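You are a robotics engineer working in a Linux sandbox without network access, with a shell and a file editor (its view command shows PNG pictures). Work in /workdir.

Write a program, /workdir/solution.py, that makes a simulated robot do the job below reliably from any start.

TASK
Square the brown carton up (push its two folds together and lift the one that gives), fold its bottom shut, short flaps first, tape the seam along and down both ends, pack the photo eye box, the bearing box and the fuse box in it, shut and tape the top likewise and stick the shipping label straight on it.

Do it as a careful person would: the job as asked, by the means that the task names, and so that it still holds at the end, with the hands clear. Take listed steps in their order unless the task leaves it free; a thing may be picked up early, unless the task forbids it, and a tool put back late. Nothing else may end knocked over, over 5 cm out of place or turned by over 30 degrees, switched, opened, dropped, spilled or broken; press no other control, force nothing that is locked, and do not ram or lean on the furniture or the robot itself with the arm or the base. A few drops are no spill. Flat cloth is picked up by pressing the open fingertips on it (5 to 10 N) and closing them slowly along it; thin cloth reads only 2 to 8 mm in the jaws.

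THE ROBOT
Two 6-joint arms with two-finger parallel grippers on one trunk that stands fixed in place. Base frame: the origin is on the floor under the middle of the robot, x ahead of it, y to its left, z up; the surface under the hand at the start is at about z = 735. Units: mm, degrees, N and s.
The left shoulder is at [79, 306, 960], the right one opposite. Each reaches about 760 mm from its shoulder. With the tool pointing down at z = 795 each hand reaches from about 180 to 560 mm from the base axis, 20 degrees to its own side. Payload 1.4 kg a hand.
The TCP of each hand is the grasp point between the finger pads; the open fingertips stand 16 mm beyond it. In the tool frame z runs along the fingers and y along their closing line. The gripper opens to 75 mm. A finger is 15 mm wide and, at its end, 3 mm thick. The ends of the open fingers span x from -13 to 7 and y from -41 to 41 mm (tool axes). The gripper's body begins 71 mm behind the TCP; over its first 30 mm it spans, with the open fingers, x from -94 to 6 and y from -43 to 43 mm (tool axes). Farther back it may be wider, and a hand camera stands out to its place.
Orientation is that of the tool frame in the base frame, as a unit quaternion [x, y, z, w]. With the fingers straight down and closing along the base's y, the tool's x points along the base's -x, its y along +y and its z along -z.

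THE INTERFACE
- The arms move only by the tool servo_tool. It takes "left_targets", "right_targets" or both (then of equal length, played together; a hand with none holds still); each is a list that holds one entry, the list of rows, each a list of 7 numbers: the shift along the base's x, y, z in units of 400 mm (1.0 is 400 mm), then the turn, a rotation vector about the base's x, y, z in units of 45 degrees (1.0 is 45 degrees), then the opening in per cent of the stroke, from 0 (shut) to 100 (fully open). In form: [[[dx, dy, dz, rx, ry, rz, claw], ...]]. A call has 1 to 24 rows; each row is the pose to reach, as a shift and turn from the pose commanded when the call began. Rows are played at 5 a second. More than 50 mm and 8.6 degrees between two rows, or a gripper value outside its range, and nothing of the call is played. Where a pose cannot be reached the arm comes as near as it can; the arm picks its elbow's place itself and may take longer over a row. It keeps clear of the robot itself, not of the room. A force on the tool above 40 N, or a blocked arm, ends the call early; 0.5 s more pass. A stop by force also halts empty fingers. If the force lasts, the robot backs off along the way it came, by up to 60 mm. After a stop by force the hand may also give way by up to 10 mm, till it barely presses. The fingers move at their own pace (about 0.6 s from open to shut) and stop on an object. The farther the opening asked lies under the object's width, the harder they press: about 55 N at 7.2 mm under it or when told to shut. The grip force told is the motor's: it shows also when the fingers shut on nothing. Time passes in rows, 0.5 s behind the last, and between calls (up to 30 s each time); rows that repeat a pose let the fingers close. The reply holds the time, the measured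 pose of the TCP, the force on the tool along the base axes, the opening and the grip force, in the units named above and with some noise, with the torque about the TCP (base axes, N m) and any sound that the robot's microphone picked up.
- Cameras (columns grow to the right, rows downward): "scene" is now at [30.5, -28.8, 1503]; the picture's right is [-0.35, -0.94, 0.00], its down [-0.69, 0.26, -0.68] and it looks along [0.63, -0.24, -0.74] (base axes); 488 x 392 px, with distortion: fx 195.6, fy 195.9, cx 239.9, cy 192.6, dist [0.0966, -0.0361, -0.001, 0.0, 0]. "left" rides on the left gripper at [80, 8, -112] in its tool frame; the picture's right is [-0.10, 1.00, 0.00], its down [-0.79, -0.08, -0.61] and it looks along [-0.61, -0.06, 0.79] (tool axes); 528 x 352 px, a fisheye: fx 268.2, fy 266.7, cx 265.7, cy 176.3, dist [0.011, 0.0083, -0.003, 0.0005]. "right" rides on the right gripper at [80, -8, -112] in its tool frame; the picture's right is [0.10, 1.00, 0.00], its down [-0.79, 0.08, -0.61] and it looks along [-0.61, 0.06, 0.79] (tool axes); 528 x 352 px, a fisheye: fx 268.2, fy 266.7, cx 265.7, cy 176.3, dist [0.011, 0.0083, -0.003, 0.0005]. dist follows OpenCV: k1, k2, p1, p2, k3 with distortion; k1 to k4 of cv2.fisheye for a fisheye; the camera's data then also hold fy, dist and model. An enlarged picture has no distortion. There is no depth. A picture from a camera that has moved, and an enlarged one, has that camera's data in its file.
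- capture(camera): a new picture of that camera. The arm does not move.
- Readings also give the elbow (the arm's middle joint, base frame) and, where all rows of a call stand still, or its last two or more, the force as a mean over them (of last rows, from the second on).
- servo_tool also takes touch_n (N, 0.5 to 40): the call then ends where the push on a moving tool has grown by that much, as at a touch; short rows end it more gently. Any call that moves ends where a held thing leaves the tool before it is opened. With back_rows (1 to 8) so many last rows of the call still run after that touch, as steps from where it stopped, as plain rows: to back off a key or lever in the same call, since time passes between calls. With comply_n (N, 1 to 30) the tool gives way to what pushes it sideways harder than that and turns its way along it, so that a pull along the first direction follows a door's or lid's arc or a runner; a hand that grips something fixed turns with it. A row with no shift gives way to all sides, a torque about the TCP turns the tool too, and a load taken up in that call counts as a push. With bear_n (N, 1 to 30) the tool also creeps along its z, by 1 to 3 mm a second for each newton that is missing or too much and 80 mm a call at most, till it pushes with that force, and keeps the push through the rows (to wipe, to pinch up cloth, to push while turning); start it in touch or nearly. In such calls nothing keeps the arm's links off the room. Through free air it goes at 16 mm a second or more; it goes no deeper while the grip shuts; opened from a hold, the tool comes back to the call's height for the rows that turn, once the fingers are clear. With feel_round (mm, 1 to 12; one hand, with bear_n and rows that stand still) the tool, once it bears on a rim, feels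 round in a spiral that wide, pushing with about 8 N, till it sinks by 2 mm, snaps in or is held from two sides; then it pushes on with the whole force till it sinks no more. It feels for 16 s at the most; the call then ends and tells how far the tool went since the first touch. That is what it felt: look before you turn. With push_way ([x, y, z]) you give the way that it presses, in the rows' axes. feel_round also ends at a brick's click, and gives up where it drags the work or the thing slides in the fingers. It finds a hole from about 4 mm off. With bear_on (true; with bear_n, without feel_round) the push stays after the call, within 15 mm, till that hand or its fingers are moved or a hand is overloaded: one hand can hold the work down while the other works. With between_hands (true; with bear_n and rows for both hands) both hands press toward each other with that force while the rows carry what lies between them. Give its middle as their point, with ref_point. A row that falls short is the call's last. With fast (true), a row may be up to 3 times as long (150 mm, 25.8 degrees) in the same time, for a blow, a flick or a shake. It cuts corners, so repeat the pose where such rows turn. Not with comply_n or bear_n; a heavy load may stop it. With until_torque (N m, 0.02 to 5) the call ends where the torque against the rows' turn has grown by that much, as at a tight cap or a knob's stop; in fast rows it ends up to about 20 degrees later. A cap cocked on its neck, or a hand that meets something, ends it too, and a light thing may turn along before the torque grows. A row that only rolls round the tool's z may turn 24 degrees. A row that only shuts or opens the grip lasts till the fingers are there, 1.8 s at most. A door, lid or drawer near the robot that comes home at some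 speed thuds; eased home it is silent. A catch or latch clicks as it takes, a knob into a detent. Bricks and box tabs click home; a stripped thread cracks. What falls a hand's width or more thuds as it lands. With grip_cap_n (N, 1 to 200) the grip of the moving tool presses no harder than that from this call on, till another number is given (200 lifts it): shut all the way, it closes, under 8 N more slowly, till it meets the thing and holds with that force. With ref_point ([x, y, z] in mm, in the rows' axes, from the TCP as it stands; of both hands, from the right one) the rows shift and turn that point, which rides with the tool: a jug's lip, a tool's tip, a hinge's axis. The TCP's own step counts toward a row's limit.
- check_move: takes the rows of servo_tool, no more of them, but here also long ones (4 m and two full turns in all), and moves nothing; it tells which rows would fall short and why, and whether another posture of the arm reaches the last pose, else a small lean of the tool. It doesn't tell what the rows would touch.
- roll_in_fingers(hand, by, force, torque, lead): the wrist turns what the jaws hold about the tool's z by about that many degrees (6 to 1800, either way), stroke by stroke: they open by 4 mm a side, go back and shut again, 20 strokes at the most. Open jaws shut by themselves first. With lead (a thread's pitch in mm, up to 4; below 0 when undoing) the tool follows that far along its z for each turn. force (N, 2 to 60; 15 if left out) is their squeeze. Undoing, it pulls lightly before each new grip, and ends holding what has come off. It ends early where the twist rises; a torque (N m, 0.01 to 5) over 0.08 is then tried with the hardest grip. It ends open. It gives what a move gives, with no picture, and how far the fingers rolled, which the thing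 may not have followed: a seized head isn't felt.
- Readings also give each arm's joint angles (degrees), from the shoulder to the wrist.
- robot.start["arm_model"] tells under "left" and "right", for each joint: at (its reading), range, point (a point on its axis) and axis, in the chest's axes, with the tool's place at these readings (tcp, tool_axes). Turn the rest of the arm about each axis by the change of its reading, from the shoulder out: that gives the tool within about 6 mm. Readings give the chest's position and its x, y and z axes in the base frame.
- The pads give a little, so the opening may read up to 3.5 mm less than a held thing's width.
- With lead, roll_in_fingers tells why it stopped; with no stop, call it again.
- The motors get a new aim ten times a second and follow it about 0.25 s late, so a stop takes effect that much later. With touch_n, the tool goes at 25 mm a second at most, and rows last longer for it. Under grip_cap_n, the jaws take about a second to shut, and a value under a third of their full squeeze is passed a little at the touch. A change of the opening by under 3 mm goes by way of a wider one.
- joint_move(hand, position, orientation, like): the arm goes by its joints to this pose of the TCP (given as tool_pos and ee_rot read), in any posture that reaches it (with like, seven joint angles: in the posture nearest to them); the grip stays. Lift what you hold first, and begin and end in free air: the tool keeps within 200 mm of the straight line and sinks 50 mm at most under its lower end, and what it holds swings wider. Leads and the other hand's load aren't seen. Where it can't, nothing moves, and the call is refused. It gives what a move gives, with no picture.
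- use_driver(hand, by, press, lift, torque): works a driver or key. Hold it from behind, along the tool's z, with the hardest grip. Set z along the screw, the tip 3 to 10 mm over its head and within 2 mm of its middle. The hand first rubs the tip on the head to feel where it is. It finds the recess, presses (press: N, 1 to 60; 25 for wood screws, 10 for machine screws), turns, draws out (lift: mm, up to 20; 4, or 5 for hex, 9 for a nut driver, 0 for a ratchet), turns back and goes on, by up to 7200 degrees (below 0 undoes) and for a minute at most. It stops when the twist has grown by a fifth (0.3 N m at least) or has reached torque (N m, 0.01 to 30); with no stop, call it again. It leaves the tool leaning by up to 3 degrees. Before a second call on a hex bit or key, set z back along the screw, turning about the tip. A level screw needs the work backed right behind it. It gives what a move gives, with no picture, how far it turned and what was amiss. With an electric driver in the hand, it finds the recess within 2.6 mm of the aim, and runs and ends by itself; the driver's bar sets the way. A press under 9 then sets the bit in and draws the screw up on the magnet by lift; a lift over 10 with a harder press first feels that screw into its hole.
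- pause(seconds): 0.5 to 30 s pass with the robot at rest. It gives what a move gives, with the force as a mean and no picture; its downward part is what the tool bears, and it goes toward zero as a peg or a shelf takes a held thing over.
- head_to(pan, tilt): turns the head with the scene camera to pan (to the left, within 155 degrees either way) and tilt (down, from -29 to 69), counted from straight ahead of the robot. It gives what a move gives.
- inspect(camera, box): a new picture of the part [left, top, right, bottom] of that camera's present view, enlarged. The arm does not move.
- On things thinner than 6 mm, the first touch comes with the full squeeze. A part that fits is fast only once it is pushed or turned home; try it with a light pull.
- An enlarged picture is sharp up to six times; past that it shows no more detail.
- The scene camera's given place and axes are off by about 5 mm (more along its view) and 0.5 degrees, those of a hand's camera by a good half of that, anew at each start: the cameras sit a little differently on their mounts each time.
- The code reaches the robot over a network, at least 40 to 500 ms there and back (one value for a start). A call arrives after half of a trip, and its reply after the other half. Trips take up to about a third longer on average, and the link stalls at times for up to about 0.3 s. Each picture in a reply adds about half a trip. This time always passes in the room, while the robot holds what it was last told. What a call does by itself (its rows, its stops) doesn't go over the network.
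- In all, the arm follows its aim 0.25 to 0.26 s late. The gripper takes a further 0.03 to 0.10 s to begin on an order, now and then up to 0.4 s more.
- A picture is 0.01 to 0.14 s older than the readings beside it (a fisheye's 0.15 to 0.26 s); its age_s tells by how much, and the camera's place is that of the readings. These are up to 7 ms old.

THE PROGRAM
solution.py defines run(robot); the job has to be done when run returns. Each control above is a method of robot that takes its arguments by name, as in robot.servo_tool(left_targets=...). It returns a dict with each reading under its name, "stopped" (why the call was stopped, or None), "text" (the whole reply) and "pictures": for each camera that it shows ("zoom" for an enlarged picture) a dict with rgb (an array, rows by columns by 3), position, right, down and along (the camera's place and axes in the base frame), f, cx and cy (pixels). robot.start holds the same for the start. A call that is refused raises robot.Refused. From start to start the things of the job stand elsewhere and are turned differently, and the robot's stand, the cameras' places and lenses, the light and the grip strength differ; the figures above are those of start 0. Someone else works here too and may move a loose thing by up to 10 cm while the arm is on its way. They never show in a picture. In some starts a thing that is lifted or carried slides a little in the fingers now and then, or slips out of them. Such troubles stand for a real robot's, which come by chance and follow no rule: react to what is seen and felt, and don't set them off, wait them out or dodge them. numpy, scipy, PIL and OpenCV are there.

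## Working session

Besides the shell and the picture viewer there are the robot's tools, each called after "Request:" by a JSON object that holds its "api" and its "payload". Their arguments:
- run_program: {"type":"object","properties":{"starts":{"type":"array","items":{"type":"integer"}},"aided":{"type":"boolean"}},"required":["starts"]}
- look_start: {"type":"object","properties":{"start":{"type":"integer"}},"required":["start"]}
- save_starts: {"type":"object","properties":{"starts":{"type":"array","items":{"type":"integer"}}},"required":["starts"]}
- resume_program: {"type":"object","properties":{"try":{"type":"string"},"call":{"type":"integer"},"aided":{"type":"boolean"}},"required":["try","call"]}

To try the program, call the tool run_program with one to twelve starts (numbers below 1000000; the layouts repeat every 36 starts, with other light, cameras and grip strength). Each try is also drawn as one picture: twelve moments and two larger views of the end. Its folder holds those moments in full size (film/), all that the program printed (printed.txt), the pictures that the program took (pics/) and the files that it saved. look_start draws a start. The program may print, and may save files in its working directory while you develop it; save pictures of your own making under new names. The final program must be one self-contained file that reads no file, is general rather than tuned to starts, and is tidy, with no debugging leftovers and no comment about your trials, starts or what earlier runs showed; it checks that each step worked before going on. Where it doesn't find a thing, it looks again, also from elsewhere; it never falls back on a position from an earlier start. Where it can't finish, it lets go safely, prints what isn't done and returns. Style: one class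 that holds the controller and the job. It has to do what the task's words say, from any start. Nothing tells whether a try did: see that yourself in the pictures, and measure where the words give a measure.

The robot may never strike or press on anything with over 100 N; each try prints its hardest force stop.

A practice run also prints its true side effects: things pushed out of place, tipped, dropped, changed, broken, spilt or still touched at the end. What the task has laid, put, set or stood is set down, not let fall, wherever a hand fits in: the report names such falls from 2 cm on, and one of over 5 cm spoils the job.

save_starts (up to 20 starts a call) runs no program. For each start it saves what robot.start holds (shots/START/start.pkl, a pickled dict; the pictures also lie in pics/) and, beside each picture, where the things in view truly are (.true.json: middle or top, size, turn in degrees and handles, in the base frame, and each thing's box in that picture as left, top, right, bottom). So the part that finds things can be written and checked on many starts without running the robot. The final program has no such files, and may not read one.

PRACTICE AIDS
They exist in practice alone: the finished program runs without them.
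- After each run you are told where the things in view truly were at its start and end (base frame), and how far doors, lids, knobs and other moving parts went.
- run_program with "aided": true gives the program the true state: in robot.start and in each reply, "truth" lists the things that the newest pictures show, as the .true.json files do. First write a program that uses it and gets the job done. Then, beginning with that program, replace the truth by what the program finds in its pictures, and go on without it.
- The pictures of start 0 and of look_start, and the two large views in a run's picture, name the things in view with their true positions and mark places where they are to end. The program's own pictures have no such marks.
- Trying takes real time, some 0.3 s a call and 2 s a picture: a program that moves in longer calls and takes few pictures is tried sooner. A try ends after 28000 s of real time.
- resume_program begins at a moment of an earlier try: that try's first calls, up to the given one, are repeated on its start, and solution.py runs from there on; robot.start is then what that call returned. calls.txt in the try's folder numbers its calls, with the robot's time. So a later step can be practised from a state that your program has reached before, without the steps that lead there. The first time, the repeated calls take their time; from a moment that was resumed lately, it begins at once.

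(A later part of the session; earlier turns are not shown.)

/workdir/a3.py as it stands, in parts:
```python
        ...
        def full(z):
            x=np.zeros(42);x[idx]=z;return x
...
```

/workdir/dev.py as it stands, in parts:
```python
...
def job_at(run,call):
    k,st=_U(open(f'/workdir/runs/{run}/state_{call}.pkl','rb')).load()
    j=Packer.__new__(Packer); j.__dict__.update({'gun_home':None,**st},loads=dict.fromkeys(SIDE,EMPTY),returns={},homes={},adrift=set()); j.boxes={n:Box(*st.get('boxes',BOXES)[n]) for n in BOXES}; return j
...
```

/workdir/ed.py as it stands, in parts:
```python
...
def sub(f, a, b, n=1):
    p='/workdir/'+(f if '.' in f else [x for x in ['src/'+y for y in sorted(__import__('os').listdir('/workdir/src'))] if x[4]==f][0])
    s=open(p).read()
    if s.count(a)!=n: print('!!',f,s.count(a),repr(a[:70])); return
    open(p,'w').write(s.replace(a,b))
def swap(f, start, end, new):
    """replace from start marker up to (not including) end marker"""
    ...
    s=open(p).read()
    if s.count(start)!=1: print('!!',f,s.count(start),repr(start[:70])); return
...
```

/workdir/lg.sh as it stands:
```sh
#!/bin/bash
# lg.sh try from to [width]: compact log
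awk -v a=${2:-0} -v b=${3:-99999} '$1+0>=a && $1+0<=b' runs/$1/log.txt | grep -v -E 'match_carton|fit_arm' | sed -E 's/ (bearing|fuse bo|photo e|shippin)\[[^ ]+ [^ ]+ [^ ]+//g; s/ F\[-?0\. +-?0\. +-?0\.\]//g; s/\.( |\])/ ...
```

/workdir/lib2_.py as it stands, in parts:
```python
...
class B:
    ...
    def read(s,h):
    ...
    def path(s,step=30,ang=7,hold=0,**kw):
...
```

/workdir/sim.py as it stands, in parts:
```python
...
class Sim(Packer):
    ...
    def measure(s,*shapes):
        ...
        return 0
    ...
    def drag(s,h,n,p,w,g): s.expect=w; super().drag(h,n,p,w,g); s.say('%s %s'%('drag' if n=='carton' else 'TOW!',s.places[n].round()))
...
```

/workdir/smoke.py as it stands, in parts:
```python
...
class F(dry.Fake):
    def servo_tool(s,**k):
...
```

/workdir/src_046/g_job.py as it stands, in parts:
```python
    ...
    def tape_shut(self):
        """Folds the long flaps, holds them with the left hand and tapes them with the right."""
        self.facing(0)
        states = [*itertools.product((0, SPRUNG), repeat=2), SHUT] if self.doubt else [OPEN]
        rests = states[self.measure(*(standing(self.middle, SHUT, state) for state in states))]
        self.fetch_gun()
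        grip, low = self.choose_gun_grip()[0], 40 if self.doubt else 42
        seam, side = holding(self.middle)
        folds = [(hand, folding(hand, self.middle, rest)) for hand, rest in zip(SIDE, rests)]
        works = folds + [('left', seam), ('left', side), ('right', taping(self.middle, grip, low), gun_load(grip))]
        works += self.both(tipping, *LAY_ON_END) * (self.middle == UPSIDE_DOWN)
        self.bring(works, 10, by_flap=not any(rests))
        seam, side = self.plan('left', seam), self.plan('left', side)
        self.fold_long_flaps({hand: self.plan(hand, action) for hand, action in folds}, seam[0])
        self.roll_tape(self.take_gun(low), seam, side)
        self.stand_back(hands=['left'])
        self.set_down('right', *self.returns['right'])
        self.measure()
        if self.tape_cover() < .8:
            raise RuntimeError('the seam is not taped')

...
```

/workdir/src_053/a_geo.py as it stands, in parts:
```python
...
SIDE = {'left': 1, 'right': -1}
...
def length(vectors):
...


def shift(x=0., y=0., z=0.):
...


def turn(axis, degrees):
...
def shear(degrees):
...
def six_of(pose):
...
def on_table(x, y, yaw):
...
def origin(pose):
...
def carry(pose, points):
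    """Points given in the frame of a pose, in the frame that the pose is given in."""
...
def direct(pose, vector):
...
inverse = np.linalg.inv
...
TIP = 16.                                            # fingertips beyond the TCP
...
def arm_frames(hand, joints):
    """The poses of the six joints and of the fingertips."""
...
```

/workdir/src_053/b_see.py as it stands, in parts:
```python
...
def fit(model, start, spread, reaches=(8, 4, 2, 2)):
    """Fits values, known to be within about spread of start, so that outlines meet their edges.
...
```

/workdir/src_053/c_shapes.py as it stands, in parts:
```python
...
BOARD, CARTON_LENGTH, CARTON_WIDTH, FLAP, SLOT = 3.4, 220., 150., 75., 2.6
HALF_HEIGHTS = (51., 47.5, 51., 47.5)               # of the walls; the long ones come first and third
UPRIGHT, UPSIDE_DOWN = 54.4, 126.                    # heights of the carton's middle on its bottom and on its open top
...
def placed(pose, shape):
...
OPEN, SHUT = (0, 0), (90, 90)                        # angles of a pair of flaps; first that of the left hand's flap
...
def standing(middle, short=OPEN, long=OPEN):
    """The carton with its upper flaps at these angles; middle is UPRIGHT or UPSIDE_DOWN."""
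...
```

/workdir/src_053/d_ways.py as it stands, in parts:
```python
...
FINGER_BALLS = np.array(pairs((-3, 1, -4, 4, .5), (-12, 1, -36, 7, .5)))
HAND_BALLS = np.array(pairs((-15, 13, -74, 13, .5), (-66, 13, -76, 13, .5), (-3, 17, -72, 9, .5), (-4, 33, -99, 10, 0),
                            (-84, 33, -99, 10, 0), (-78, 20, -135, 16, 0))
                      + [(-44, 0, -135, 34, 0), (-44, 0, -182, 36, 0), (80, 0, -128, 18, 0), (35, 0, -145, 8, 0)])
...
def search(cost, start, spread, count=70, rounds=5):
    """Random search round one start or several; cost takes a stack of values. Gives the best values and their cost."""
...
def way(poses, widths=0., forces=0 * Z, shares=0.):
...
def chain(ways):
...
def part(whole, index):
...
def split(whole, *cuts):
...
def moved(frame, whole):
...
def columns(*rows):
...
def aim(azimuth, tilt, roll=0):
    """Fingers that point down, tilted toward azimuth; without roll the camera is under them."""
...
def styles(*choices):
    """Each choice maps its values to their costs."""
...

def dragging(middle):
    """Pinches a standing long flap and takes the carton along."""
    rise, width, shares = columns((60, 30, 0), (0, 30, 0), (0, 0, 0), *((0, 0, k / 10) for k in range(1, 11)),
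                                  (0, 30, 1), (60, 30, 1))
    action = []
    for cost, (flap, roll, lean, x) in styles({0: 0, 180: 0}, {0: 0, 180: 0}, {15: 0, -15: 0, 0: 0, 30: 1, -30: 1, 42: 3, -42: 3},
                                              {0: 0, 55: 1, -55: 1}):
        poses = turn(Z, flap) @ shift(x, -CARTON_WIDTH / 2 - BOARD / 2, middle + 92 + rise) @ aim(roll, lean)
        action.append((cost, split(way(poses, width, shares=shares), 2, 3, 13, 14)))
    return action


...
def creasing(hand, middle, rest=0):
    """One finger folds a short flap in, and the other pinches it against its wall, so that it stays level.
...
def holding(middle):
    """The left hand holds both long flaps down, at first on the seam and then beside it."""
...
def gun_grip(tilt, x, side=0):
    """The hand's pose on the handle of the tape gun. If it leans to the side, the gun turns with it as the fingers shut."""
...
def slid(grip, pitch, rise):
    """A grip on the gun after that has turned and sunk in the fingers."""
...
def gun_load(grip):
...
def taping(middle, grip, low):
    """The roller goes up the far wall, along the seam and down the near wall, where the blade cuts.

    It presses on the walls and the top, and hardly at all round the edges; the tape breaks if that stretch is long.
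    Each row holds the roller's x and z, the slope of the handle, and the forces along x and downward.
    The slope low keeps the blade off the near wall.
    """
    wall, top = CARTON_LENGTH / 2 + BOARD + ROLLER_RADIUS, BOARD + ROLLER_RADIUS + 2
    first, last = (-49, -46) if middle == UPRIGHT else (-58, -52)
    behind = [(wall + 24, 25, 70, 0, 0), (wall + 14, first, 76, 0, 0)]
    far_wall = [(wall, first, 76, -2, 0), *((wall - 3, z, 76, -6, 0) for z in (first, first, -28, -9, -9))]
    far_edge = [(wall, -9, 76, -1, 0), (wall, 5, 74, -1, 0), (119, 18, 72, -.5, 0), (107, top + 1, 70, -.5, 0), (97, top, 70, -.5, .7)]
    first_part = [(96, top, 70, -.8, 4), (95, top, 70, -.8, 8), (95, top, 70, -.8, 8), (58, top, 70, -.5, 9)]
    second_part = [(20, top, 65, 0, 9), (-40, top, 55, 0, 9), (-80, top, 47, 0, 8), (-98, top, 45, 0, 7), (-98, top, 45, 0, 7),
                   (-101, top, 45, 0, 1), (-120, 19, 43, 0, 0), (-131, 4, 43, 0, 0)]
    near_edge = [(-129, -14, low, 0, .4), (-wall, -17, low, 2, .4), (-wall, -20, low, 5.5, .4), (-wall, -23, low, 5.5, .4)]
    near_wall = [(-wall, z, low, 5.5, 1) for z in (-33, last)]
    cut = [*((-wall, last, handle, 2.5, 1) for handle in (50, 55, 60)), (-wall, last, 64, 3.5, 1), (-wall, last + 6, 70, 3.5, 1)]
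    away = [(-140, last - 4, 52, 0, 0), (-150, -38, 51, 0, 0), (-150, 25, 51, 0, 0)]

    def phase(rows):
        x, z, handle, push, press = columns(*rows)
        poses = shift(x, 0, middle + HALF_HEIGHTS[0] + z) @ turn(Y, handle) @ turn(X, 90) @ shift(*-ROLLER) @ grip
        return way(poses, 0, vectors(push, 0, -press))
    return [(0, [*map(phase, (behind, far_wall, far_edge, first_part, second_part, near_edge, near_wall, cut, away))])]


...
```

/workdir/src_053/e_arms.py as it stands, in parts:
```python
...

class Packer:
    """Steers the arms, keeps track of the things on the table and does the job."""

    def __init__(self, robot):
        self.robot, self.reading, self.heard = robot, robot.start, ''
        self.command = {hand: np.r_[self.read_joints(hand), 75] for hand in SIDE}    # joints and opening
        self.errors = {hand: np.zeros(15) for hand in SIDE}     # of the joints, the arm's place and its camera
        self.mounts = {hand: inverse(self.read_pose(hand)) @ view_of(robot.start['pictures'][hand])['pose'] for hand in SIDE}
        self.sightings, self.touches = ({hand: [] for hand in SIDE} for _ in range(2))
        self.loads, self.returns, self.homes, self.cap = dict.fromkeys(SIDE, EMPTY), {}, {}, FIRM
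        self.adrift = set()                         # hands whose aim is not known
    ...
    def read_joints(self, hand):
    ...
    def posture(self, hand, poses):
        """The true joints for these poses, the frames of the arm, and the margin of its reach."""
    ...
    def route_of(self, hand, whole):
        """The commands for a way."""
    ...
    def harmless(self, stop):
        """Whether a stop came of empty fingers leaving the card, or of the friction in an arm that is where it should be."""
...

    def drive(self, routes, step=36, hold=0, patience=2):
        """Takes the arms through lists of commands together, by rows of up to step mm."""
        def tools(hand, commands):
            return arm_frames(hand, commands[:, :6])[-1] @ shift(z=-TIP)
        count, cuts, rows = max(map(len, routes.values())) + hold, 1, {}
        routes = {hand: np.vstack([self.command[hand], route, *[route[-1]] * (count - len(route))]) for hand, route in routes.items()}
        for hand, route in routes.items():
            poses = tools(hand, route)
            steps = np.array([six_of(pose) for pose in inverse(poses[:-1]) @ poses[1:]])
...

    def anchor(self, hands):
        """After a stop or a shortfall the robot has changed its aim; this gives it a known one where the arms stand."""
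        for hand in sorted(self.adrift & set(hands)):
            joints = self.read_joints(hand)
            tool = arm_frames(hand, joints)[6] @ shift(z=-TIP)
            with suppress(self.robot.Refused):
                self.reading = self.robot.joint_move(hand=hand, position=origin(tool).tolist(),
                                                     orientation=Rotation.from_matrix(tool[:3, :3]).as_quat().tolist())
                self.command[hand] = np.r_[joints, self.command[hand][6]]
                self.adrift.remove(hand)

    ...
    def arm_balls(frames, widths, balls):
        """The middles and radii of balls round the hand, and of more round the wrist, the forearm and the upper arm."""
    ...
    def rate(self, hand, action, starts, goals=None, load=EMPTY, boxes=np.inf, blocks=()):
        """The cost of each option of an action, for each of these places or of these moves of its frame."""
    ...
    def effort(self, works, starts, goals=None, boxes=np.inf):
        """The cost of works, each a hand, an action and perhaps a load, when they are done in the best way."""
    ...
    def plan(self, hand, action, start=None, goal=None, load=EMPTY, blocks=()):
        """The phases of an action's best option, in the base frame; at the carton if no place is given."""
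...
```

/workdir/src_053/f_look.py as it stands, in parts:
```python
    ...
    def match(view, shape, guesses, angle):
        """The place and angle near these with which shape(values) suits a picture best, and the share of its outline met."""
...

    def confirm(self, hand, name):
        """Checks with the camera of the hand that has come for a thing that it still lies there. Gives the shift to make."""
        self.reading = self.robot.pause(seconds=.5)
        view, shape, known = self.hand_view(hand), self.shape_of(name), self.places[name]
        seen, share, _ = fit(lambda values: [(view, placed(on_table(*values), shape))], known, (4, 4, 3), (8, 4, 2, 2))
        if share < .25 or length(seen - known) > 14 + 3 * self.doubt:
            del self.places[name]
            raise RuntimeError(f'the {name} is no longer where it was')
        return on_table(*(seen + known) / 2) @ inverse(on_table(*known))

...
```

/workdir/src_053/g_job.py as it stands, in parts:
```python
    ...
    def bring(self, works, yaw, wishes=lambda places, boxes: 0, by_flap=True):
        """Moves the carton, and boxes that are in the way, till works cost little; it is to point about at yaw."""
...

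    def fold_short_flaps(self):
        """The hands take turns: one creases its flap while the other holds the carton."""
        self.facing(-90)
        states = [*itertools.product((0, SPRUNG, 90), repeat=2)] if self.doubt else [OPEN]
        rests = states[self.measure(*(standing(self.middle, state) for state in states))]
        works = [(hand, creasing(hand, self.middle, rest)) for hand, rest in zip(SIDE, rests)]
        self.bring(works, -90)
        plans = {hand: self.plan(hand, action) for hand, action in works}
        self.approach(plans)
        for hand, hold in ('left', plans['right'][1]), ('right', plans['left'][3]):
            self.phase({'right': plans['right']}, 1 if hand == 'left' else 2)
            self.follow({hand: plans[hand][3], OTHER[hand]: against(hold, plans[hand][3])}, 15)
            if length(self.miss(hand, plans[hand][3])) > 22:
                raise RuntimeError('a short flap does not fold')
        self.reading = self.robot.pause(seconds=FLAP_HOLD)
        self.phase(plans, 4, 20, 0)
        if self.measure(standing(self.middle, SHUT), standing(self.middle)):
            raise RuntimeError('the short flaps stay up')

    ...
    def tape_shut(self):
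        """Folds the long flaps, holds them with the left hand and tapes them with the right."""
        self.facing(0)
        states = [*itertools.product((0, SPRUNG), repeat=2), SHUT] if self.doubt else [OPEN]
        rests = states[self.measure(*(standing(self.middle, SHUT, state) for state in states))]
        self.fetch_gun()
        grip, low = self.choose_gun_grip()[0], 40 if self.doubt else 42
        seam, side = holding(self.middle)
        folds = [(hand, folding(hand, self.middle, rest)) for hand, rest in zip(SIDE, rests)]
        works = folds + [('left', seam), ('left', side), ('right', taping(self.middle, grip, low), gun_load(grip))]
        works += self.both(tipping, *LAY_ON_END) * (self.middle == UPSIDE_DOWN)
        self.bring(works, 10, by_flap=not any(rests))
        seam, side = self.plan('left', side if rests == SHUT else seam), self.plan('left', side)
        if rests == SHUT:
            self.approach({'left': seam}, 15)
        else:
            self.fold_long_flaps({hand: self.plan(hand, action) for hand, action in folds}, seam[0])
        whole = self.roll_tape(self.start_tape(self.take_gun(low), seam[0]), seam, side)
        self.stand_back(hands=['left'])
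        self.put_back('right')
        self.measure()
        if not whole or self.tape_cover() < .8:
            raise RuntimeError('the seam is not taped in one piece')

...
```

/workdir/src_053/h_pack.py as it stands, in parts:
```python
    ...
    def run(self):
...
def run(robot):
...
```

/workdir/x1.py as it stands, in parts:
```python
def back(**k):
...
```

```bash
cd /workdir && awk '$1>=372 && $1<=470' runs/053_start28/log.txt | sed -E 's/out of reach, approached as far as the arm can//; s/right_tool_pos.*(\[[^[]*\] \[[^[]*\])$/\1/; s/ (bearing|fuse bo|photo e|shippin)\[[^ ]+ [^ ]+ [^ ]+//g; s/\.( |\])/\1/g; s/ +/ /g' | grep -v match_carton | cut -c1-190 | awk 'NR<=9 || NR>=27' | head -50; grep REACH runs/052_start125/log.txt runs/051_start80/log.txt | sed -E 's/out of reach, approached as far as the arm can//; s/right_tool_pos.*(\[[^[]*\] \[[^[]*\])$/\1/' | cut -c1-220 | head -4;  grep REACH runs/052_start129/log.txt | sed -E 's/out of reach, approached as far as the arm can//; s/right_tool_pos.*(\[[^[]*\] \[[^[]*\])$/\1/' | cut -c1-220 | head -2
```

```text
 373 877 85 follow: l [355 55 895] e[-2 1 1] F[0 0 0] w0 | r [ 417 -111 895] e[-1 -2 -2] F[0 0 0] w0
 375 884 85 follow: l [378 -7 846] e[ 5 -3 5] F[ 0 -0 -7] w0 | r [393 -48 846] e[ 2 -5 -5] F[-0 0 -7] w0
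 378 899 85 REACH left hand : row 6 (row 6: the arm would meet the robot's body; short by 7.0 mm and 1.0 degrees) [58, 23, 0, 111, 14, 115, 34] [20, 31, 0, 102, 26, 55, 26]
 380 902 85 REACH left hand : row 6 (row 6: the arm would meet the robot's body; short by 9.0 mm and 2.0 degrees) [58, 23, 0, 111, 14, 115, 34] [20, 31, 0, 102, 26, 55, 26]
 382 904 85 REACH left hand : row 6 (row 6: the arm would meet the robot's body; short by 9.0 mm and 2.0 degrees) [58, 23, 0, 111, 14, 115, 34] [20, 31, 0, 102, 26, 55, 26]
 383 905 85 follow: l [345 -48 844] e[-5 12 2] F[ 0 0 -15] w42
 384 907 85 follow: r [ 413 -100 923] e[-1 -0 -5] F[0 0 0] w0
 384 907 85 gun grip [-37.3 -18 -16.9] tilt 21 cost 0.0
 386 913 85 follow: r [ 390 -553 847] e[-1 0 -0] F[0 0 0] w52
 411 953 85 REACH left hand : row 8 (row 8: the arm would meet the robot's body; short by 10.0 mm and 2.0 degrees) [58, 23, 0, 111, 12, 115, 33] [17, 54, 0, 48, 65, 18, 82]
 413 956 85 REACH left hand : row 8 (row 8: the arm would meet the robot's body; short by 12.0 mm and 2.0 degrees) [58, 23, 0, 111, 12, 115, 33] [17, 50, 0, 52, 64, 18, 82]
 415 959 85 REACH left hand : row 8 (row 8: the arm would meet the robot's body; short by 11.0 mm and 2.0 degrees) [58, 23, 0, 111, 12, 115, 33] [17, 48, 0, 55, 63, 18, 82]
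 417 962 85 REACH left hand : row 8 (row 8: the arm would meet the robot's body; short by 12.0 mm and 2.0 degrees) [58, 23, 0, 111, 12, 116, 34] [17, 45, 0, 60, 59, 18, 82]
 419 965 85 REACH left hand : row 8 (row 8: the arm would meet the robot's body; short by 11.0 mm and 2.0 degrees) [58, 23, 0, 111, 12, 115, 34] [17, 42, 0, 66, 55, 18, 83]
 421 968 85 REACH left hand : row 8 (row 8: the arm would meet the robot's body; short by 12.0 mm and 2.0 degrees) [58, 23, 0, 111, 12, 115, 34] [17, 40, 0, 70, 55, 18, 82]
 423 971 85 REACH left hand : row 8 (row 8: the arm would meet the robot's body; short by 10.0 mm and 2.0 degrees) [58, 23, 0, 111, 12, 115, 34] [17, 40, 0, 70, 55, 18, 82]
 424 972 85 follow: r [ 442 10 1037] e[-1 0 -0] F[-0 -0 -1] w22 | l [345 -48 844] e[-2 7 2] F[ 0 0 -15] w41
 424 972 85 roll: roller [ 97 -0 123] e[-7 3 -1] turn [1 2 0] 
 425 975 85 heard rip
 425 975 85 REACH left hand : row 8 (row 8: the arm would meet the robot's body; short by 9.0 mm and 2.0 degrees) [58, 23, 0, 111, 12, 115, 34] [17, 39, 0, 72, 55, 19, 82]
 427 978 85 REACH left hand : row 8 (row 8: the arm would meet the robot's body; short by 12.0 mm and 2.0 degrees) [58, 23, 0, 111, 12, 115, 35] [17, 39, 0, 72, 55, 19, 82]
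 429 981 85 REACH left hand : row 8 (row 8: the arm would meet the robot's body; short by 11.0 mm and 2.0 degrees) [58, 23, 0, 111, 12, 115, 35] [17, 39, 0, 72, 55, 19, 82]
 431 984 85 REACH left hand : row 8 (row 8: the arm would meet the robot's body; short by 11.0 mm and 2.0 degrees) [58, 23, 0, 111, 12, 115, 35] [17, 39, 0, 72, 55, 19, 83]
 433 987 85 REACH left hand : row 8 (row 8: the arm would meet the robot's body; short by 9.0 mm and 2.0 degrees) [58, 23, 0, 111, 12, 115, 35] [17, 39, 0, 72, 55, 19, 83]
 435 990 85 REACH left hand : row 8 (row 8: the arm would meet the robot's body; short by 11.0 mm and 2.0 degrees) [58, 23, 0, 111, 12, 115, 35] [17, 37, 0, 76, 52, 19, 82]
 437 993 85 REACH left hand : row 8 (row 8: the arm would meet the robot's body; short by 11.0 mm and 2.0 degrees) [58, 23, 0, 111, 12, 115, 35] [17, 35, 0, 78, 51, 19, 81]
 439 996 85 REACH left hand : row 8 (row 8: the arm would meet the robot's body; short by 12.0 mm and 2.0 degrees) [58, 23, 0, 111, 12, 115, 35] [17, 33, 0, 82, 49, 19, 82]
 441 999 85 heard rip
 441 999 85 REACH left hand : row 8 (row 8: the arm would meet the robot's body; short by 12.0 mm and 2.0 degrees) [58, 23, 0, 111, 12, 115, 35] [17, 31, 0, 85, 49, 19, 81]
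 443 1002 85 REACH left hand : row 9 (row 9: the arm would meet the robot's body; short by 10.0 mm and 2.0 degrees) [58, 23, 0, 111, 11, 115, 35] [17, 31, 0, 85, 49, 19, 81]
 444 1003 86 follow: r [ 406 -4 1037] e[ 1 1 -3] F[-0 -0 -9] w22 | l [345 -48 844] e[-1 5 1] F[ 0 0 -15] w41
 444 1003 86 roll: roller [ 58 0 123] e[-2 0 -4] turn [-0 1 0] 
 445 1008 86 follow: l [366 26 844] e[ 0 -2 1] F[ 0 0 -14] w0
 446 1014 86 heard rip, rip, rip, rip
 447 1016 86 follow: r [156 -98 990] e[-1 -1 1] F[0 0 0] w22 | l [366 26 844] e[-0 -2 1] F[ 0 0 -14] w0
 447 1016 86 roll: roller [-131 0 109] e[-4 0 -1] turn [0 1 0] 
 448 1018 86 heard rip
 448 1018 86 follow: r [159 -97 961] e[-2 -1 0] F[ 5 2 -0] w22 | l [366 26 844] e[-15 -7 1] F[ -4 -2 -14] w0
 449 1018 86 roll: roller [-125 0 82] e[-8 1 -4] turn [ 0 2 -0] bbf=90 brown c[367, 41, 787]y22t90 btf=90 ftf=90 lbf=90 ltf=91 lw=88 rbf=90 rtf=93 rw=88 GUN [([215.0, -93.0, 944.0], 21.0, 90
 450 1020 86 heard rip, snap, rip
 450 1020 86 follow: r [159 -97 938] e[-2 -0 -1] F[ 5 2 -1] w22 | l [366 26 844] e[-15 -7 1] F[ -4 -2 -14] w0
 450 1020 86 roll: roller [-125 0 59] e[-8 2 -5] turn [ 1 2 -0] 
 451 1022 86 heard snap
 451 1022 86 follow: r [179 -89 952] e[-4 -1 -2] F[ 2 1 -1] w22 | l [366 26 844] e[-14 -6 1] F[ -2 -1 -14] w0
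 451 1022 86 roll: roller [-125 0 59] e[-10 2 -5] turn [0 2 0] 
 452 1025 86 follow: r [ 158 -97 1025] e[-2 -1 -2] F[0 0 0] w22 | l [347 75 914] e[ 1 -0 0] F[0 0 0] w0
 456 1041 86 follow: r [ 390 -558 849] e[-1 -0 2] F[0 0 0] w22
 458 1042 86 gun_seat: True [ 0.1 0 0.9 0 -1 0 ]
 460 1044 86 follow: r [ 390 -558 848] e[-1 -1 1] F[-0 -0 -0] w22
 461 1045 86 follow: r [ 390 -558 848] e[-1 -1 1] F[0 0 0] w22
runs/052_start125/log.txt: 177  464   34 REACH  left hand : row 3 (row 3: the arm would meet the other arm; short by 11.0 mm and 2.0 degrees) [52, 28, 0, 83, 43, 98, 15] [11, 24, 0, 80, 58, 22, 87]
runs/052_start125/log.txt: 179  466   34 REACH  left hand : row 2 (row 2: the arm would meet the other arm; short by 11.0 mm and 2.0 degrees) [51, 27, 0, 84, 43, 98, 15] [11, 24, 0, 80, 59, 21, 87]
runs/052_start125/log.txt: 356  948   51 REACH  left hand : row 2 (row 2: the arm would meet the other arm; short by 4.0 mm and 1.0 degrees) [51, 52, 0, 58, 43, 94, 7] [-1, 32, 0, 84, 56, 21, 77]
runs/052_start125/log.txt: 358  951   51 REACH  left hand : row 7 (row 7: the arm would meet the other arm; short by 9.0 mm and 1.0 degrees) [51, 49, 0, 65, 38, 93, 7] [-1, 32, 0, 84, 56, 21, 77]
 224  607   60 REACH  left hand : row 3 (row 3: the arm would meet the other arm; short by 6.0 mm and 1.0 degrees) [51, 43, 0, 58, 51, 92, 4] [1, 21, 0, 84, 52, 22, 96]
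 226  610   60 REACH  left hand : row 2 (row 2: the arm would meet the other arm; short by 10.0 mm and 2.0 degrees) [51, 43, 0, 59, 51, 92, 4] [1, 21, 0, 84, 52, 22, 96]
```

```bash
cd /workdir && cat > q3.py <<'E'
from dev import *
import re
for d in sorted(glob.glob('runs/05[23]_start*')):
    L=open(d+'/log.txt').read().split('\n'); run=os.path.basename(d)
    st=sorted(int(re.findall(r'\d+',os.path.basename(f))[0]) for f in glob.glob(f'{d}/state_*.pkl'))
    out=[]; pl=None
    for i,l in enumerate(L):
        m=re.match(r'\s*(\d+).*measure: (\d) \[(.*?)\]',l)
        if m: pl=np.array(m[3].split(),float)
        m=re.match(r'\s*(\d+).*follow: l \[(.*?)\] e\[(.*?)\] F\[ *-?0\. +-?0\. +-14\.\] w0$',l)
        if m:
            call=int(m[1]); e0=np.array(m[3].split(),float)
            nxt=[re.search(r'\| l \[.*?\] e\[(.*?)\] F\[(.*?)\]',x) for x in L[i+1:i+9]]
            nxt=[x for x in nxt if x and abs(float(x[2].split()[0]))>3]
            if not nxt: continue
            j=job_at(run,max(s for s in st if s<=call)); j.places['carton']=pl
            seam,side=holding(j.middle)
            c=j.rate('left',side,pl); c2=j.rate('left',seam,pl)
            S=list(styles({-65: 0, -80: 0, -50: 2}, {48: 0, 40: 2}, {0: 0, 45: .5, -45: .5}))
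            S2=list(styles({-48: 0, -38: .5, -28: 2, -58: 2}, {40: 0, 47: 2, 30: 2}))
            out.append(f"{S2[c2.argmin()][1]}{S[c.argmin()][1]} de{(np.array(nxt[0][1].split(),float)-e0)[:2].round().astype(int)} c{c.min():.0f}")
    print(run[:3]+run[9:],*out[:3],'REACH' if any('REACH' in l for l in L) else '')
E
python q3.py
```

```text
052110 (-48, 30)(-80, 48, -45) de[-22  -5] c1 (-48, 30)(-80, 48, -45) de[-15  -8] c2 
052114 (-48, 30)(-80, 48, -45) de[-24  -2] c1 (-48, 30)(-80, 48, -45) de[-16  -3] c3 
052118 (-38, 40)(-80, 48, -45) de[-19  -6] c1 (-48, 30)(-80, 48, -45) de[-20  -5] c3 
052121 (-48, 30)(-80, 48, -45) de[-23  -5] c1 (-48, 30)(-80, 48, -45) de[-14  -6] c2 
052123 (-48, 30)(-80, 48, -45) de[-23  -5] c1 (-48, 30)(-80, 48, -45) de[-17  -4] c2 
052125 (-48, 30)(-80, 48, -45) de[-19  -7] c1 (-48, 30)(-80, 48, -45) de[-20  -5] c3 REACH
052126 (-48, 30)(-80, 48, -45) de[-22  -5] c1 (-48, 30)(-80, 48, -45) de[-7 -4] c2 
052128 (-38, 40)(-80, 48, -45) de[-20  -7] c1 (-48, 40)(-80, 48, -45) de[-22  -2] c4 
052129 (-48, 30)(-80, 48, -45) de[-24  -3] c1 (-48, 30)(-80, 48, -45) de[-19  -5] c3 REACH
052130 (-38, 40)(-80, 48, -45) de[-18  -4] c1 (-38, 30)(-80, 48, -45) de[-20  -6] c2 
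052132 (-38, 40)(-80, 48, -45) de[-16  -6] c1 
052133 (-48, 30)(-80, 48, -45) de[-21  -6] c1 (-48, 30)(-80, 48, -45) de[-12  -2] c3 
053129 (-48, 30)(-80, 48, -45) de[-5 -6] c1 REACH
053132 (-38, 40)(-80, 48, -45) de[-16  -8] c1 (-48, 30)(-80, 48, -45) de[-14  -6] c2 
05328 (-38, 40)(-80, 48, -45) de[-18  -8] c1 (-38, 40)(-80, 48, -45) de[-15  -5] c1 (-48, 30)(-80, 48, -45) de[-3 -2] c1 REACH
05329 
05330 (-48, 30)(-80, 48, -45) de[-19  -5] c1 (-48, 30)(-80, 48, -45) de[-19  -5] c3 
05331 (-48, 30)(-80, 48, -45) de[-21  -5] c1 (-48, 30)(-80, 48, -45) de[-16  -5] c1 
05333 (-48, 30)(-80, 48, -45) de[-20  -6] c1 (-48, 30)(-80, 48, -45) de[-16  -5] c1 
05334 (-48, 30)(-80, 48, -45) de[-27  -2] c1 (-48, 40)(-80, 48, -45) de[-19  -4] c4 REACH
05335 (-48, 30)(-80, 48, -45) de[-23  -4] c1 (-48, 30)(-80, 48, -45) de[-16  -6] c2 
05373 (-38, 40)(-80, 48, -45) de[-16  -6] c1 (-48, 30)(-80, 48, -45) de[-18  -2] c3 
05376 (-48, 30)(-80, 48, -45) de[-23  -4] c1 (-48, 30)(-80, 48, -45) de[-21  -4] c3 
05380 (-38, 40)(-80, 48, -45) de[-17  -8] c1 
```

```bash
cd /workdir && cat > q4.py <<'E'
from dev import *
import re
def clearance(j,left,right):
    ql=j.route_of('left',left)[:,:6]; qr=j.route_of('right',right)[-1,:6]
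    balls=np.vstack([FINGER_BALLS,HAND_BALLS])
    ml,rl=j.arm_balls(arm_frames('left',ql),np.full(len(ql),41.),balls)
    mr,rr=j.arm_balls(arm_frames('right',qr[None]),np.full(1,22.),balls)
    g=length(ml[:,:,None]-mr[0][None,None])-rl[:,None]-rr
    k=np.unravel_index(g.argmin(),g.shape)
    return g.min(),k
for d in sorted(glob.glob('runs/05[23]_start*')):
    L=open(d+'/log.txt').read().split('\n'); run=os.path.basename(d)
    st=sorted(int(re.findall(r'\d+',os.path.basename(f))[0]) for f in glob.glob(f'{d}/state_*.pkl'))
    out=[]; pl=None; pitch=0
    for i,l in enumerate(L):
        m=re.match(r'\s*(\d+).*measure: (\d) \[(.*?)\]',l)
        if m: pl=np.array(m[3].split(),float)
        m=re.search(r'gun grip \[(.*?)\] tilt (\d+)',l)
        if m: tilt=int(m[2])
        m=re.search(r'gun_seat: True \[(.*?)\]',l)
        if m: pitch=-float(m[1].split()[4])
        m=re.match(r'\s*(\d+).*roll: roller \[ *58\.',l)
        if m and len(out)<2:
            call=int(m[1])
            j=job_at(run,max(s for s in st if s<=call)); j.places['carton']=pl; j.doubt=0
            grip=slid(gun_grip(21,-43),pitch,0); j.loads['right']=gun_load(grip)
            seam,side=holding(j.middle); seam=j.plan('left',seam); side=j.plan('left',side)
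            fp=moved(on_table(*pl),taping(j.middle,grip,42)[0][1][3])
            left=chain([seam[1],part(side[0],[0,1])])
            g,k=clearance(j,left,fp)
            P=fp.poses[-1]; c=carry(P,j.loads['right'].point[None])[0]; ax=direct(on_table(*pl),Y)
            fp2=fp._replace(poses=(shift(*c)@turn(ax,6)@shift(*-c)@P)[None],forces=fp.forces[-1:],widths=fp.widths[-1:])
            g2,k2=clearance(j,left,fp2)
            room=j.posture('right',fp2.poses)[2][0]
            out.append(f"{g:4.0f} {[int(v) for v in k]} -> {g2:3.0f} room {room:.0f} {'REACH' if 'REACH' in L[i+1] else '     '}")
    print(run[:3]+run[9:],*out)
E
python q4.py
```

```text
052110   23 [0, 12, 1] ->  40 room 20         22 [0, 12, 1] ->  38 room 18      
052114   22 [0, 12, 1] ->  41 room 15         17 [0, 12, 1] ->  37 room 18      
052118   36 [0, 12, 1] ->  54 room 19          9 [0, 12, 1] ->  27 room 18      
052121   23 [0, 12, 1] ->  42 room 15         18 [0, 12, 1] ->  38 room 18      
052123   13 [0, 12, 1] ->  30 room 19         11 [0, 12, 1] ->  27 room 18      
052125   15 [0, 12, 1] ->  28 room 19 REACH   14 [0, 12, 1] ->  25 room 18 REACH
052126   14 [0, 12, 1] ->  33 room 20         12 [0, 12, 1] ->  30 room 21      
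052128   37 [0, 12, 1] ->  53 room 21         27 [0, 12, 1] ->  43 room 18      
052129   20 [0, 12, 1] ->  34 room 20 REACH   17 [0, 12, 1] ->  30 room 18      
052130   40 [0, 12, 1] ->  56 room 19         16 [0, 12, 1] ->  33 room 20      
052132   34 [0, 12, 1] ->  50 room 19      
052133   21 [0, 12, 1] ->  39 room 21         17 [0, 12, 1] ->  35 room 21      
053129   20 [0, 12, 1] ->  34 room 22 REACH
053132   34 [0, 12, 1] ->  50 room 19          7 [0, 12, 1] ->  25 room 18      
05328   46 [0, 12, 1] ->  59 room 19         43 [0, 12, 1] ->  58 room 18      
05329
05330   17 [0, 12, 1] ->  34 room 19         14 [0, 12, 1] ->  31 room 18      
05331   17 [0, 12, 1] ->  35 room 19         15 [0, 12, 1] ->  33 room 18      
05333   29 [0, 12, 1] ->  40 room 20         21 [0, 14, 1] ->  36 room 18      
05334   23 [0, 12, 1] ->  38 room 14 REACH   38 [0, 12, 1] ->  53 room 18      
05335   15 [0, 12, 1] ->  34 room 19         13 [0, 12, 1] ->  32 room 18      
05373   45 [2, 7, 1] ->  51 room 19         18 [0, 12, 1] ->  37 room 18      
05376   17 [0, 12, 1] ->  36 room 15         15 [0, 12, 1] ->  33 room 18      
05380   39 [0, 12, 1] ->  55 room 21      
```

```bash
cd /workdir && ./lg.sh 053_start76 300 470 150 | grep -v -E 'refind|^[0-9 ]+ (l|r) \[' | uniq -f3 | head -48; grep -B9 -m1 'not in the fingers' runs/053_start28/log.txt | sed -E 's/ (bearing|fuse bo|photo e|shippin)\[[^ ]+ [^ ]+ [^ ]+//g; s/\.( |\])/\1/g; s/ +/ /g' | cut -c1-170
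```

```text
 300 678 51 measure: 0 [472.6 -127.9 -6.2] Bw=92 bbf=90 brown c[478, -50, 849]y-93t93 rw=88
 300 678 51 ==== 8 set it upright
 301 678 51 measure: 0 [472.5 -127.9 -6.3] Bw=92 bbf=90 brown c[478, -50, 849]y-93t93 rw=88
 301 678 52 squeeze half 78 [472.5 -127.9 -6.3] -> [496.8 -127.9 -6.2]
 311 712 52 measure: 0 [496.6 -128.7 -5.9] Bw=92 brown c[507, -54, 787]y-6t90
 311 712 52 ==== 9 pack the photo eye box
 312 712 52 measure: 0 [496.7 -128.7 -6 ] Bw=92 brown c[507, -54, 787]y-6t90
 315 712 59 haul [496.7 -128.7 -6 ] -> [474.4 64.3 21.7]
 315 712 59 squeeze half 78 [496.7 -128.7 -6 ] -> [479.9 61 14.8]
 325 752 59 measure: 0 [484.2 54.7 14.3] brown c[465, 127, 787]y15t90
 328 752 65 plan left cost 76.9 option 13
 328 752 65 let_go RuntimeError: the left hand has no way there
 335 765 66 plan left cost 112.3 option 13
 335 765 66 let_go RuntimeError: the left hand has no way there
 340 772 66 measure: 0 [484.3 54.8 14.3] brown c[465, 127, 787]y15t90
 343 772 72 plan left cost 77.7 option 13
 343 772 72 let_go RuntimeError: the left hand has no way there
 350 786 73 plan left cost 113.1 option 13
 350 786 73 let_go RuntimeError: the left hand has no way there
 355 794 73 measure: 0 [484.3 54.7 14.3] brown c[465, 127, 787]y15t90
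 358 794 79 plan left cost 77.0 option 13
 358 794 79 let_go RuntimeError: the left hand has no way there
 365 807 80 plan left cost 112.4 option 13
 365 807 80 let_go RuntimeError: the left hand has no way there
 370 815 80 measure: 0 [484.3 54.6 14.4] brown c[465, 127, 787]y15t90
 373 815 86 plan left cost 76.9 option 13
 373 815 86 let_go RuntimeError: the left hand has no way there
 380 828 86 plan left cost 112.3 option 13
 380 828 86 let_go RuntimeError: the left hand has no way there
 385 836 87 measure: 0 [484.3 54.6 14.3] brown c[465, 127, 787]y15t90
 388 836 93 plan left cost 76.5 option 13
 388 836 93 let_go RuntimeError: the left hand has no way there
 395 850 93 plan left cost 111.9 option 13
 395 850 93 let_go RuntimeError: the left hand has no way there
 400 857 93 measure: 0 [484.2 54.6 14.3] brown c[465, 127, 787]y15t90
 403 857 99 plan left cost 76.7 option 13
 403 857 99 let_go RuntimeError: the left hand has no way there
 410 870 100 plan left cost 112.1 option 13
 410 870 100 let_go RuntimeError: the left hand has no way there
 415 878 100 measure: 0 [484.2 54.8 14.3] brown c[465, 127, 787]y15t90
 418 878 106 plan left cost 77.3 option 13
 418 878 106 let_go RuntimeError: the left hand has no way there
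 425 891 107 plan left cost 112.8 option 13
 425 891 107 let_go RuntimeError: the left hand has no way there
 430 899 107 measure: 0 [484.3 54.7 14.3] brown c[465, 127, 787]y15t90
 433 899 113 plan left cost 77.3 option 13
 433 899 113 let_go RuntimeError: the left hand has no way there
 440 912 113 plan left cost 112.7 option 13
 299 696 75 follow: l [319 -62 959] e[-0 2 -3] F[0 0 0] w62
 299 696 75 ==== 11 pack the fuse box
 302 705 75 match_carton [361.1 -32 23.3 -1.3] 0.90
 302 705 75 measure: 0 [361.1 -32 23.3] brown c[342, 40, 787]y23t90 btf=0 ftf=0 ltf=-1
 303 705 75 refind: fuse box [350.6 246.8 114.6] true ([364.0, 247.0, 748.0], 115.0, 0)
 305 712 75 follow: l [354 240 825] e[0 0 1] F[0 0 0] w62
 307 713 75 confirm: [ 1.7 -3 0.2]
 308 715 75 follow: l [355 241 745] e[ 1 -0 1] F[0 0 0] w62
 309 720 76 follow: l [355 241 745] e[-1 0 -0] F[0 0 0] w0
 309 720 76 let_go RuntimeError: the fuse box is not in the fingers
```

```bash
cd /workdir && cat ed.py mk.sh && cat > e5.py <<'E'
from ed import *
sub('d', '''def dragging(middle):
    """Pinches a standing long flap and takes the carton along."""
    rise, width, shares = columns((60, 30, 0), (0, 30, 0), (0, 0, 0), *((0, 0, k / 10) for k in range(1, 11)),
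                                  (0, 30, 1), (60, 30, 1))
    action = []
    for cost, (flap, roll, lean, x) in styles({0: 0, 180: 0}, {0: 0, 180: 0}, {15: 0, -15: 0, 0: 0, 30: 1, -30: 1, 42: 3, -42: 3},
                                              {0: 0, 55: 1, -55: 1}):
        poses = turn(Z, flap) @ shift(x, -CARTON_WIDTH / 2 - BOARD / 2, middle + 92 + rise) @ aim(roll, lean)
        action.append((cost, split(way(poses, width, shares=shares), 2, 3, 13, 14)))
    return action
''', '''def dragging(middle, flaps=(0, 1), bend=0):
    """Pinches one of these standing long flaps and takes the carton along, or bends the flap outward."""
    rise, width, shares = columns((60, 30, 0), (0, 30, 0), (0, 0, 0), *((0, 0, k / 10) for k in range(1, 11)),
                                  (0, 30, 1), (60, 30, 1))
    outward = np.interp(shares, (0, .4, .8, 1), (0, 1, 1, .15))
    hinge = shift(0, -CARTON_WIDTH / 2, middle + HALF_HEIGHTS[0]) @ turn(X, bend * outward)
    forces = np.outer(outward * (width == 0), -bend / 5 * Z)
    action = []
    for cost, (flap, roll, lean, x) in styles(dict.fromkeys(flaps, 0), {0: 0, 180: 0},
                                              {15: 0, -15: 0, 0: 0, 30: 1, -30: 1, 42: 3, -42: 3}, {0: 0, 55: 1, -55: 1}):
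        poses = turn(Z, 180 * (1 - flap)) @ hinge @ shift(x, -BOARD / 2, 41 + rise) @ aim(roll, lean)
        action.append((cost, split(way(poses, width, forces, shares), 2, 3, 13, 14)))
    return action
''')
sub('d', "(95, top, 70, -.8, 8), (58, top, 70, -.5, 9)]", "(95, top, 70, -.8, 8), (58, top, 76, -.5, 9)]")
sub('d', "second_part = [(20, top, 65, 0, 9),", "second_part = [(20, top, 67, 0, 9),")
sub('f', '''    def confirm(self, hand, name):''', '''    def long_leans(self):
        """By how much the long flaps of the open carton lean in, in the last picture of it."""
        def model(values):
            shape = standing(self.middle, values[4:6], values[6:])
            return [(self.sight, placed(on_table(*values[:3]) @ shear(values[3]), shape))]
        return fit(model, np.r_[self.places['carton'], [0] * 5], [10] * 3 + [5] * 5)[0][6:]

    def confirm(self, hand, name):''')
sub('g', '''    def fold_short_flaps(self):
''', '''    def clear_long_flaps(self):
        """A long flap that leans in would catch the short ones; it is bent back."""
        for bend in (22, 28, 34):
            leans = self.long_leans()
            if leans.max() < (2 if self.doubt else 3.3):
                return
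            action = dragging(self.middle, [leans.argmax()], bend)
            hand = min(SIDE, key=lambda hand: self.effort([(hand, action)], self.places['carton']))
            self.bring([(hand, action)], self.places['carton'][2])
            self.drag(hand, 'carton', self.plan(hand, action), BOARD, self.places['carton'])
            self.measure()

    def fold_short_flaps(self):
''')
sub('g', '''        works = [(hand, creasing(hand, self.middle, rest)) for hand, rest in zip(SIDE, rests)]
''', '''        if self.middle == UPRIGHT and rests == OPEN:
            self.clear_long_flaps()
        works = [(hand, creasing(hand, self.middle, rest)) for hand, rest in zip(SIDE, rests)]
''')
sub('g', "seam, side = self.plan('left', side if rests == SHUT else seam), self.plan('left', side)", "seam, side = self.plan('left', seam), self.plan('left', side)")
swap('e', "    def drive(self, routes", "    def anchor(self, hands):", '''    def rows_of(self, routes, step, hold):
        """For each hand, its present command and then its route, cut into rows of up to step mm that keep pace."""
        count, cuts = max(map(len, routes.values())) + hold, 1
        routes = {hand: np.vstack([self.command[hand], route, *[route[-1]] * (count - len(route))])
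                  for hand, route in routes.items()}
        for hand, route in routes.items():
            poses = tool_poses(hand, route)
            steps = np.array([six_of(pose) for pose in inverse(poses[:-1]) @ poses[1:]])
            shares = length(steps[:, :3]) / step, length(steps[:, 3:]) / 7, abs(np.diff(route[:, :6], axis=0)).max(1) / 7
            cuts = np.maximum(cuts, np.ceil(np.max(shares, 0)).astype(int))
        return {hand: np.vstack([route[0], *(np.linspace([*a[:6], b[6]], b, n + 1)[1:] for a, b, n in zip(route, route[1:], cuts))])
                for hand, route in routes.items()}

    def play(self, rows):
        """Plays the first of the rows. Gives how many were done, why they were stopped, and by how far hands fell short."""
        targets = {}
        for hand, commands in rows.items():
            start, *poses = tool_poses(hand, commands[:25])
            steps = [[*(origin(pose) - origin(start)) / 400, *six_of(pose @ inverse(start))[3:] / 45, width / .75]
                     for pose, width in zip(poses, commands[1:, 6])]
            targets[hand + '_targets'] = [np.array(steps).tolist()]
        self.reading = self.robot.servo_tool(**targets, grip_cap_n=self.cap)
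        self.heard += str(self.reading.get('heard', ''))
        stop = self.reading['stopped'] or ''
        shorts = re.findall(r'(left|right) hand out of reach\\D*(\\d+).*?short by ([\\d.]+)', self.reading['text'])
        done = min(map(int, [len(steps), *re.findall(r'row (\\d+)', stop), *(row for _, row, _ in shorts)]))
        return max(done, 1), stop, {hand: float(far) for hand, _, far in shorts}

    def drive(self, routes, step=36, hold=0, patience=2):
        """Takes the arms through lists of commands together. Where one falls a little short, it goes on from there."""
        rows, slack = self.rows_of(routes, step, hold), 40
        while min(map(len, rows.values())) > 1:
            done, stop, shorts = self.play(rows)
            for hand, far in shorts.items():
                rows[hand] = held_back(hand, rows[hand], done, far)
                self.adrift.add(hand)
                slack -= far
            rows = {hand: commands[done:] for hand, commands in rows.items()}
            self.command.update({hand: commands[0] for hand, commands in rows.items()})
            if stop:
                patience -= 'left the tool' not in stop
                fatal = patience < 0 or not self.harmless(stop)
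                rest = {hand: rows.get(hand, self.command[hand][None]) for hand in SIDE}
                self.command = {hand: np.r_[self.read_joints(hand), self.command[hand][6]] for hand in SIDE}
                self.adrift.update(SIDE)
                self.anchor(SIDE)
                if fatal:
                    raise RuntimeError(stop)
                return self.drive(rest, step, 0, patience)
            if slack < 0:
                self.anchor(SIDE)
                raise RuntimeError('a pose was out of reach')

''')
sub('e', '''            tool = arm_frames(hand, joints)[6] @ shift(z=-TIP)
            with suppress''', '''            tool = tool_poses(hand, joints)
            with suppress''')
sub('e', '''

class Packer:''', '''

def tool_poses(hand, commands):
    return arm_frames(hand, commands[..., :6])[6] @ shift(z=-TIP)


def held_back(hand, commands, row, far):
    """A hand's commands after it has fallen so far short in this row; it makes up for that as it moves on."""
    step = length(np.subtract(*origin(tool_poses(hand, commands[row - 1:row + 1]))))
    lack = (commands[row - 1] - commands[row]) * np.r_[[far / max(step, far, 1)] * 6, 0]
    moved_on = np.r_[0, np.cumsum(abs(np.diff(commands[row:, :6], axis=0)).max(1))]
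    return np.vstack([commands[:row], commands[row:] + np.outer(np.clip(1 - moved_on / 25, 0, 1), lack)])


class Packer:''')
E
python e5.py; cat sim.py | head -120
```

```text
import sys
def sub(f, a, b, n=1):
    p='/workdir/'+(f if '.' in f else [x for x in ['src/'+y for y in sorted(__import__('os').listdir('/workdir/src'))] if x[4]==f][0])
    s=open(p).read()
    if s.count(a)!=n: print('!!',f,s.count(a),repr(a[:70])); return
    open(p,'w').write(s.replace(a,b))
def swap(f, start, end, new):
    """replace from start marker up to (not including) end marker"""
    p='/workdir/'+(f if '.' in f else [x for x in ['src/'+y for y in sorted(__import__('os').listdir('/workdir/src'))] if x[4]==f][0])
    s=open(p).read()
    if s.count(start)!=1: print('!!',f,s.count(start),repr(start[:70])); return
    i=s.index(start); j=s.index(end,i+len(start)) if end else len(s)
    open(p,'w').write(s[:i]+new+s[j:])
#!/bin/bash
# mk.sh [upto] [try call]  -> development build;  mk.sh final -> clean build
if [ "$1" = final ]; then cat src/*.py > solution.py; exit; fi
R=None; [ -n "$2" ] && R="('$2', $3)"
(echo "import os; os.environ['OPENBLAS_NUM_THREADS']='1'"; cat src/*.py; echo "UPTO, RESUME = ${1:-99}, $R"; cat harness.py; [ -n "$X" ] && cat $X) > solution.py; python -m py_compile solution.py && echo built
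"""Offline planning test: perfect perception, kinematic arms."""
from dev import *
LAY=pickle.load(open('/workdir/layouts.pkl','rb'))
FIX={6:dict(edges=(324,400)),10:dict(edges=(224,420)),9:{'tape gun':(450,-520,0)},28:{'tape gun':(440,-536,10)},24:{'tape gun':(520,-500,12)},35:{'tape gun':(500,-620,12)},
     4:{'tape gun':(625,-616,25)},1:{'leaflet':(652,-434,1)}}
class Fake:
    class Refused(Exception): pass
    def __init__(s,n): s.start=pickle.load(open(f'/workdir/shots/{n}/start.pkl','rb'))
    def pause(s,**k): return s.start
class Sim(Packer):
    def __init__(s,n,verbose):
        super().__init__(Fake(n)); s.n=n; s.rows=0; s.log=[]; s.verbose=verbose; s.bent=False; s.worst=0
        for h in SIDE: s.errors[h][[3,6]]=3,12
    def say(s,t): s.log.append(t)
    def survey(s):
        P=dict(LAY[s.n],**FIX.get(s.n,{})); s.near,s.left=P.pop('edges'); s.places={k:np.array(v,float) for k,v in P.items()}
    def calibrate(s): s.say('views %d %d'%tuple(len(np.unique(s.view_points(h),axis=0)) for h in SIDE))
    def refind(s,name): pass
    def confirm(s,hand,name): s.expect=22 if name=='tape gun' else BOXES[name].wide; return np.eye(4)
    def fit_arm(s,h): pass
    def hand_view(s,h): pass
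    def gun_seat(s): return s.returns['right'][2], True
    def measure(s,*shapes):
        s.stand_back()
        if shapes: s.shape=shapes[0]
        return 0
    def tape_cover(s): return 1
    labelled=0
    def label_on_top(s):
        s.labelled+=1; return np.array([0,30,0.]) if s.labelled>1 else None
    def push_box(s,n): a=s.places[n]; super().push_box(n); s.say('PUSH %s %s'%(n[:5],(s.places[n]-a).round()))
    def squeeze(s,m,g,sh,friction=0):
        super().squeeze(m,g,sh,friction)
        if friction: s.say('shove%d %s'%(m[1],s.places['carton'].round()))
    def measure_corner(s):
        s.stand_back()
        if s.bent: s.corner=90; s.shape=lying_shape(90)
    def break_open(s,p): s.bent=True; return True
    def drag(s,h,n,p,w,g): s.expect=w; super().drag(h,n,p,w,g); s.say('%s %s'%('drag' if n=='carton' else 'TOW!',s.places[n].round()))
    def set_down(s,h,n,ph,place=None):
        if place is None:
            F=inverse(on_table(*s.places['carton'])); q,fr,_=s.posture(h,ph[0].poses[-1]); m=carry(F@fr[4],WRIST_MOTOR)
            s.say('%s q6=%.0f gap=%.0f'%(h[0],q[5],min(gap(m,c).min() for c in OPEN_WALLS)))
        super().set_down(h,n,ph,place)
    def slide(s,g): super().slide(g); s.say('slide %s'%s.places['carton'].round())
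    def shift_box(s,n,d): k=len(s.log); super().shift_box(n,d); s.log[k:]=[x for x in s.log[k:] if 'PUSH' in x]; s.say('BOX %s %s'%(n[:5],s.places[n].round()))
    def tip_over(s,*a): super().tip_over(*a); s.say('tip %s'%s.places['carton'].round())
    def opening(s,h): return s.expect
    def tip(s,h): return s.last[h]
    last={}
    def follow(s,ways,*a,**k):
        for h,w in ways.items(): s.last[h]=w.poses[-1]
        super().follow(ways,*a,**k)
    def roll(s,t,h):
        super().roll(t,h)
        return ['rip']
    def drive(s,routes,step=36,hold=0,patience=2):
        for h,r in routes.items(): s.command[h]=r[-1]
        s.rows+=max(map(len,routes.values()))+hold+3
    def travel(s,goals):
        if not s.verbose>1: return s.drive({h:g[None] for h,g in goals.items()})
        super().travel(goals)
    def plan(s,hand,action,start=None,goal=None,load=EMPTY,blocks=()):
        c=s.rate(hand,action,s.places['carton'] if start is None else start,goal,load,blocks=blocks)
        if sys._getframe(1).f_code.co_name=='lay_label' and 'peel' not in sys._getframe(1).f_locals: return super().plan(hand,action,start,goal,load,blocks)
        if sys._getframe(1).f_code.co_name!='shift_box' and c.min()>s.worst: s.worst=c.min(); s.where=s.stepname
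        s.say('%s%.0f'%(hand[0],c.min())+('!' if c.min()>20 else ''))
        return super().plan(hand,action,start,goal,load,blocks)
    def retry(s,work,*a,**k): return work(*a)
    def go(s,upto=99):
        for name,step in s.steps()[:upto]:
            t=time.time(); s.log=[]; s.stepname=name
            try: step()
            except RuntimeError as e:
                print(s.n,'FAIL',name,e,*s.log); return
            if (s.verbose==1 or s.verbose==-1 and 'pack' in name) or any('!' in x or 'PUSH' in x for x in s.log) or sum('BOX' in x for x in s.log)>2: print(f'{s.n:2d} {name[:22]:22s} {time.time()-t:4.1f}s',*s.log,flush=True)
        print(s.n,'done worst %.0f'%s.worst,s.where[:22],'rows',s.rows,flush=True)
if __name__=='__main__':
    for n in eval(sys.argv[1]): Sim(n,int(sys.argv[2])).go(int(sys.argv[3]) if len(sys.argv)>3 else 99)
```

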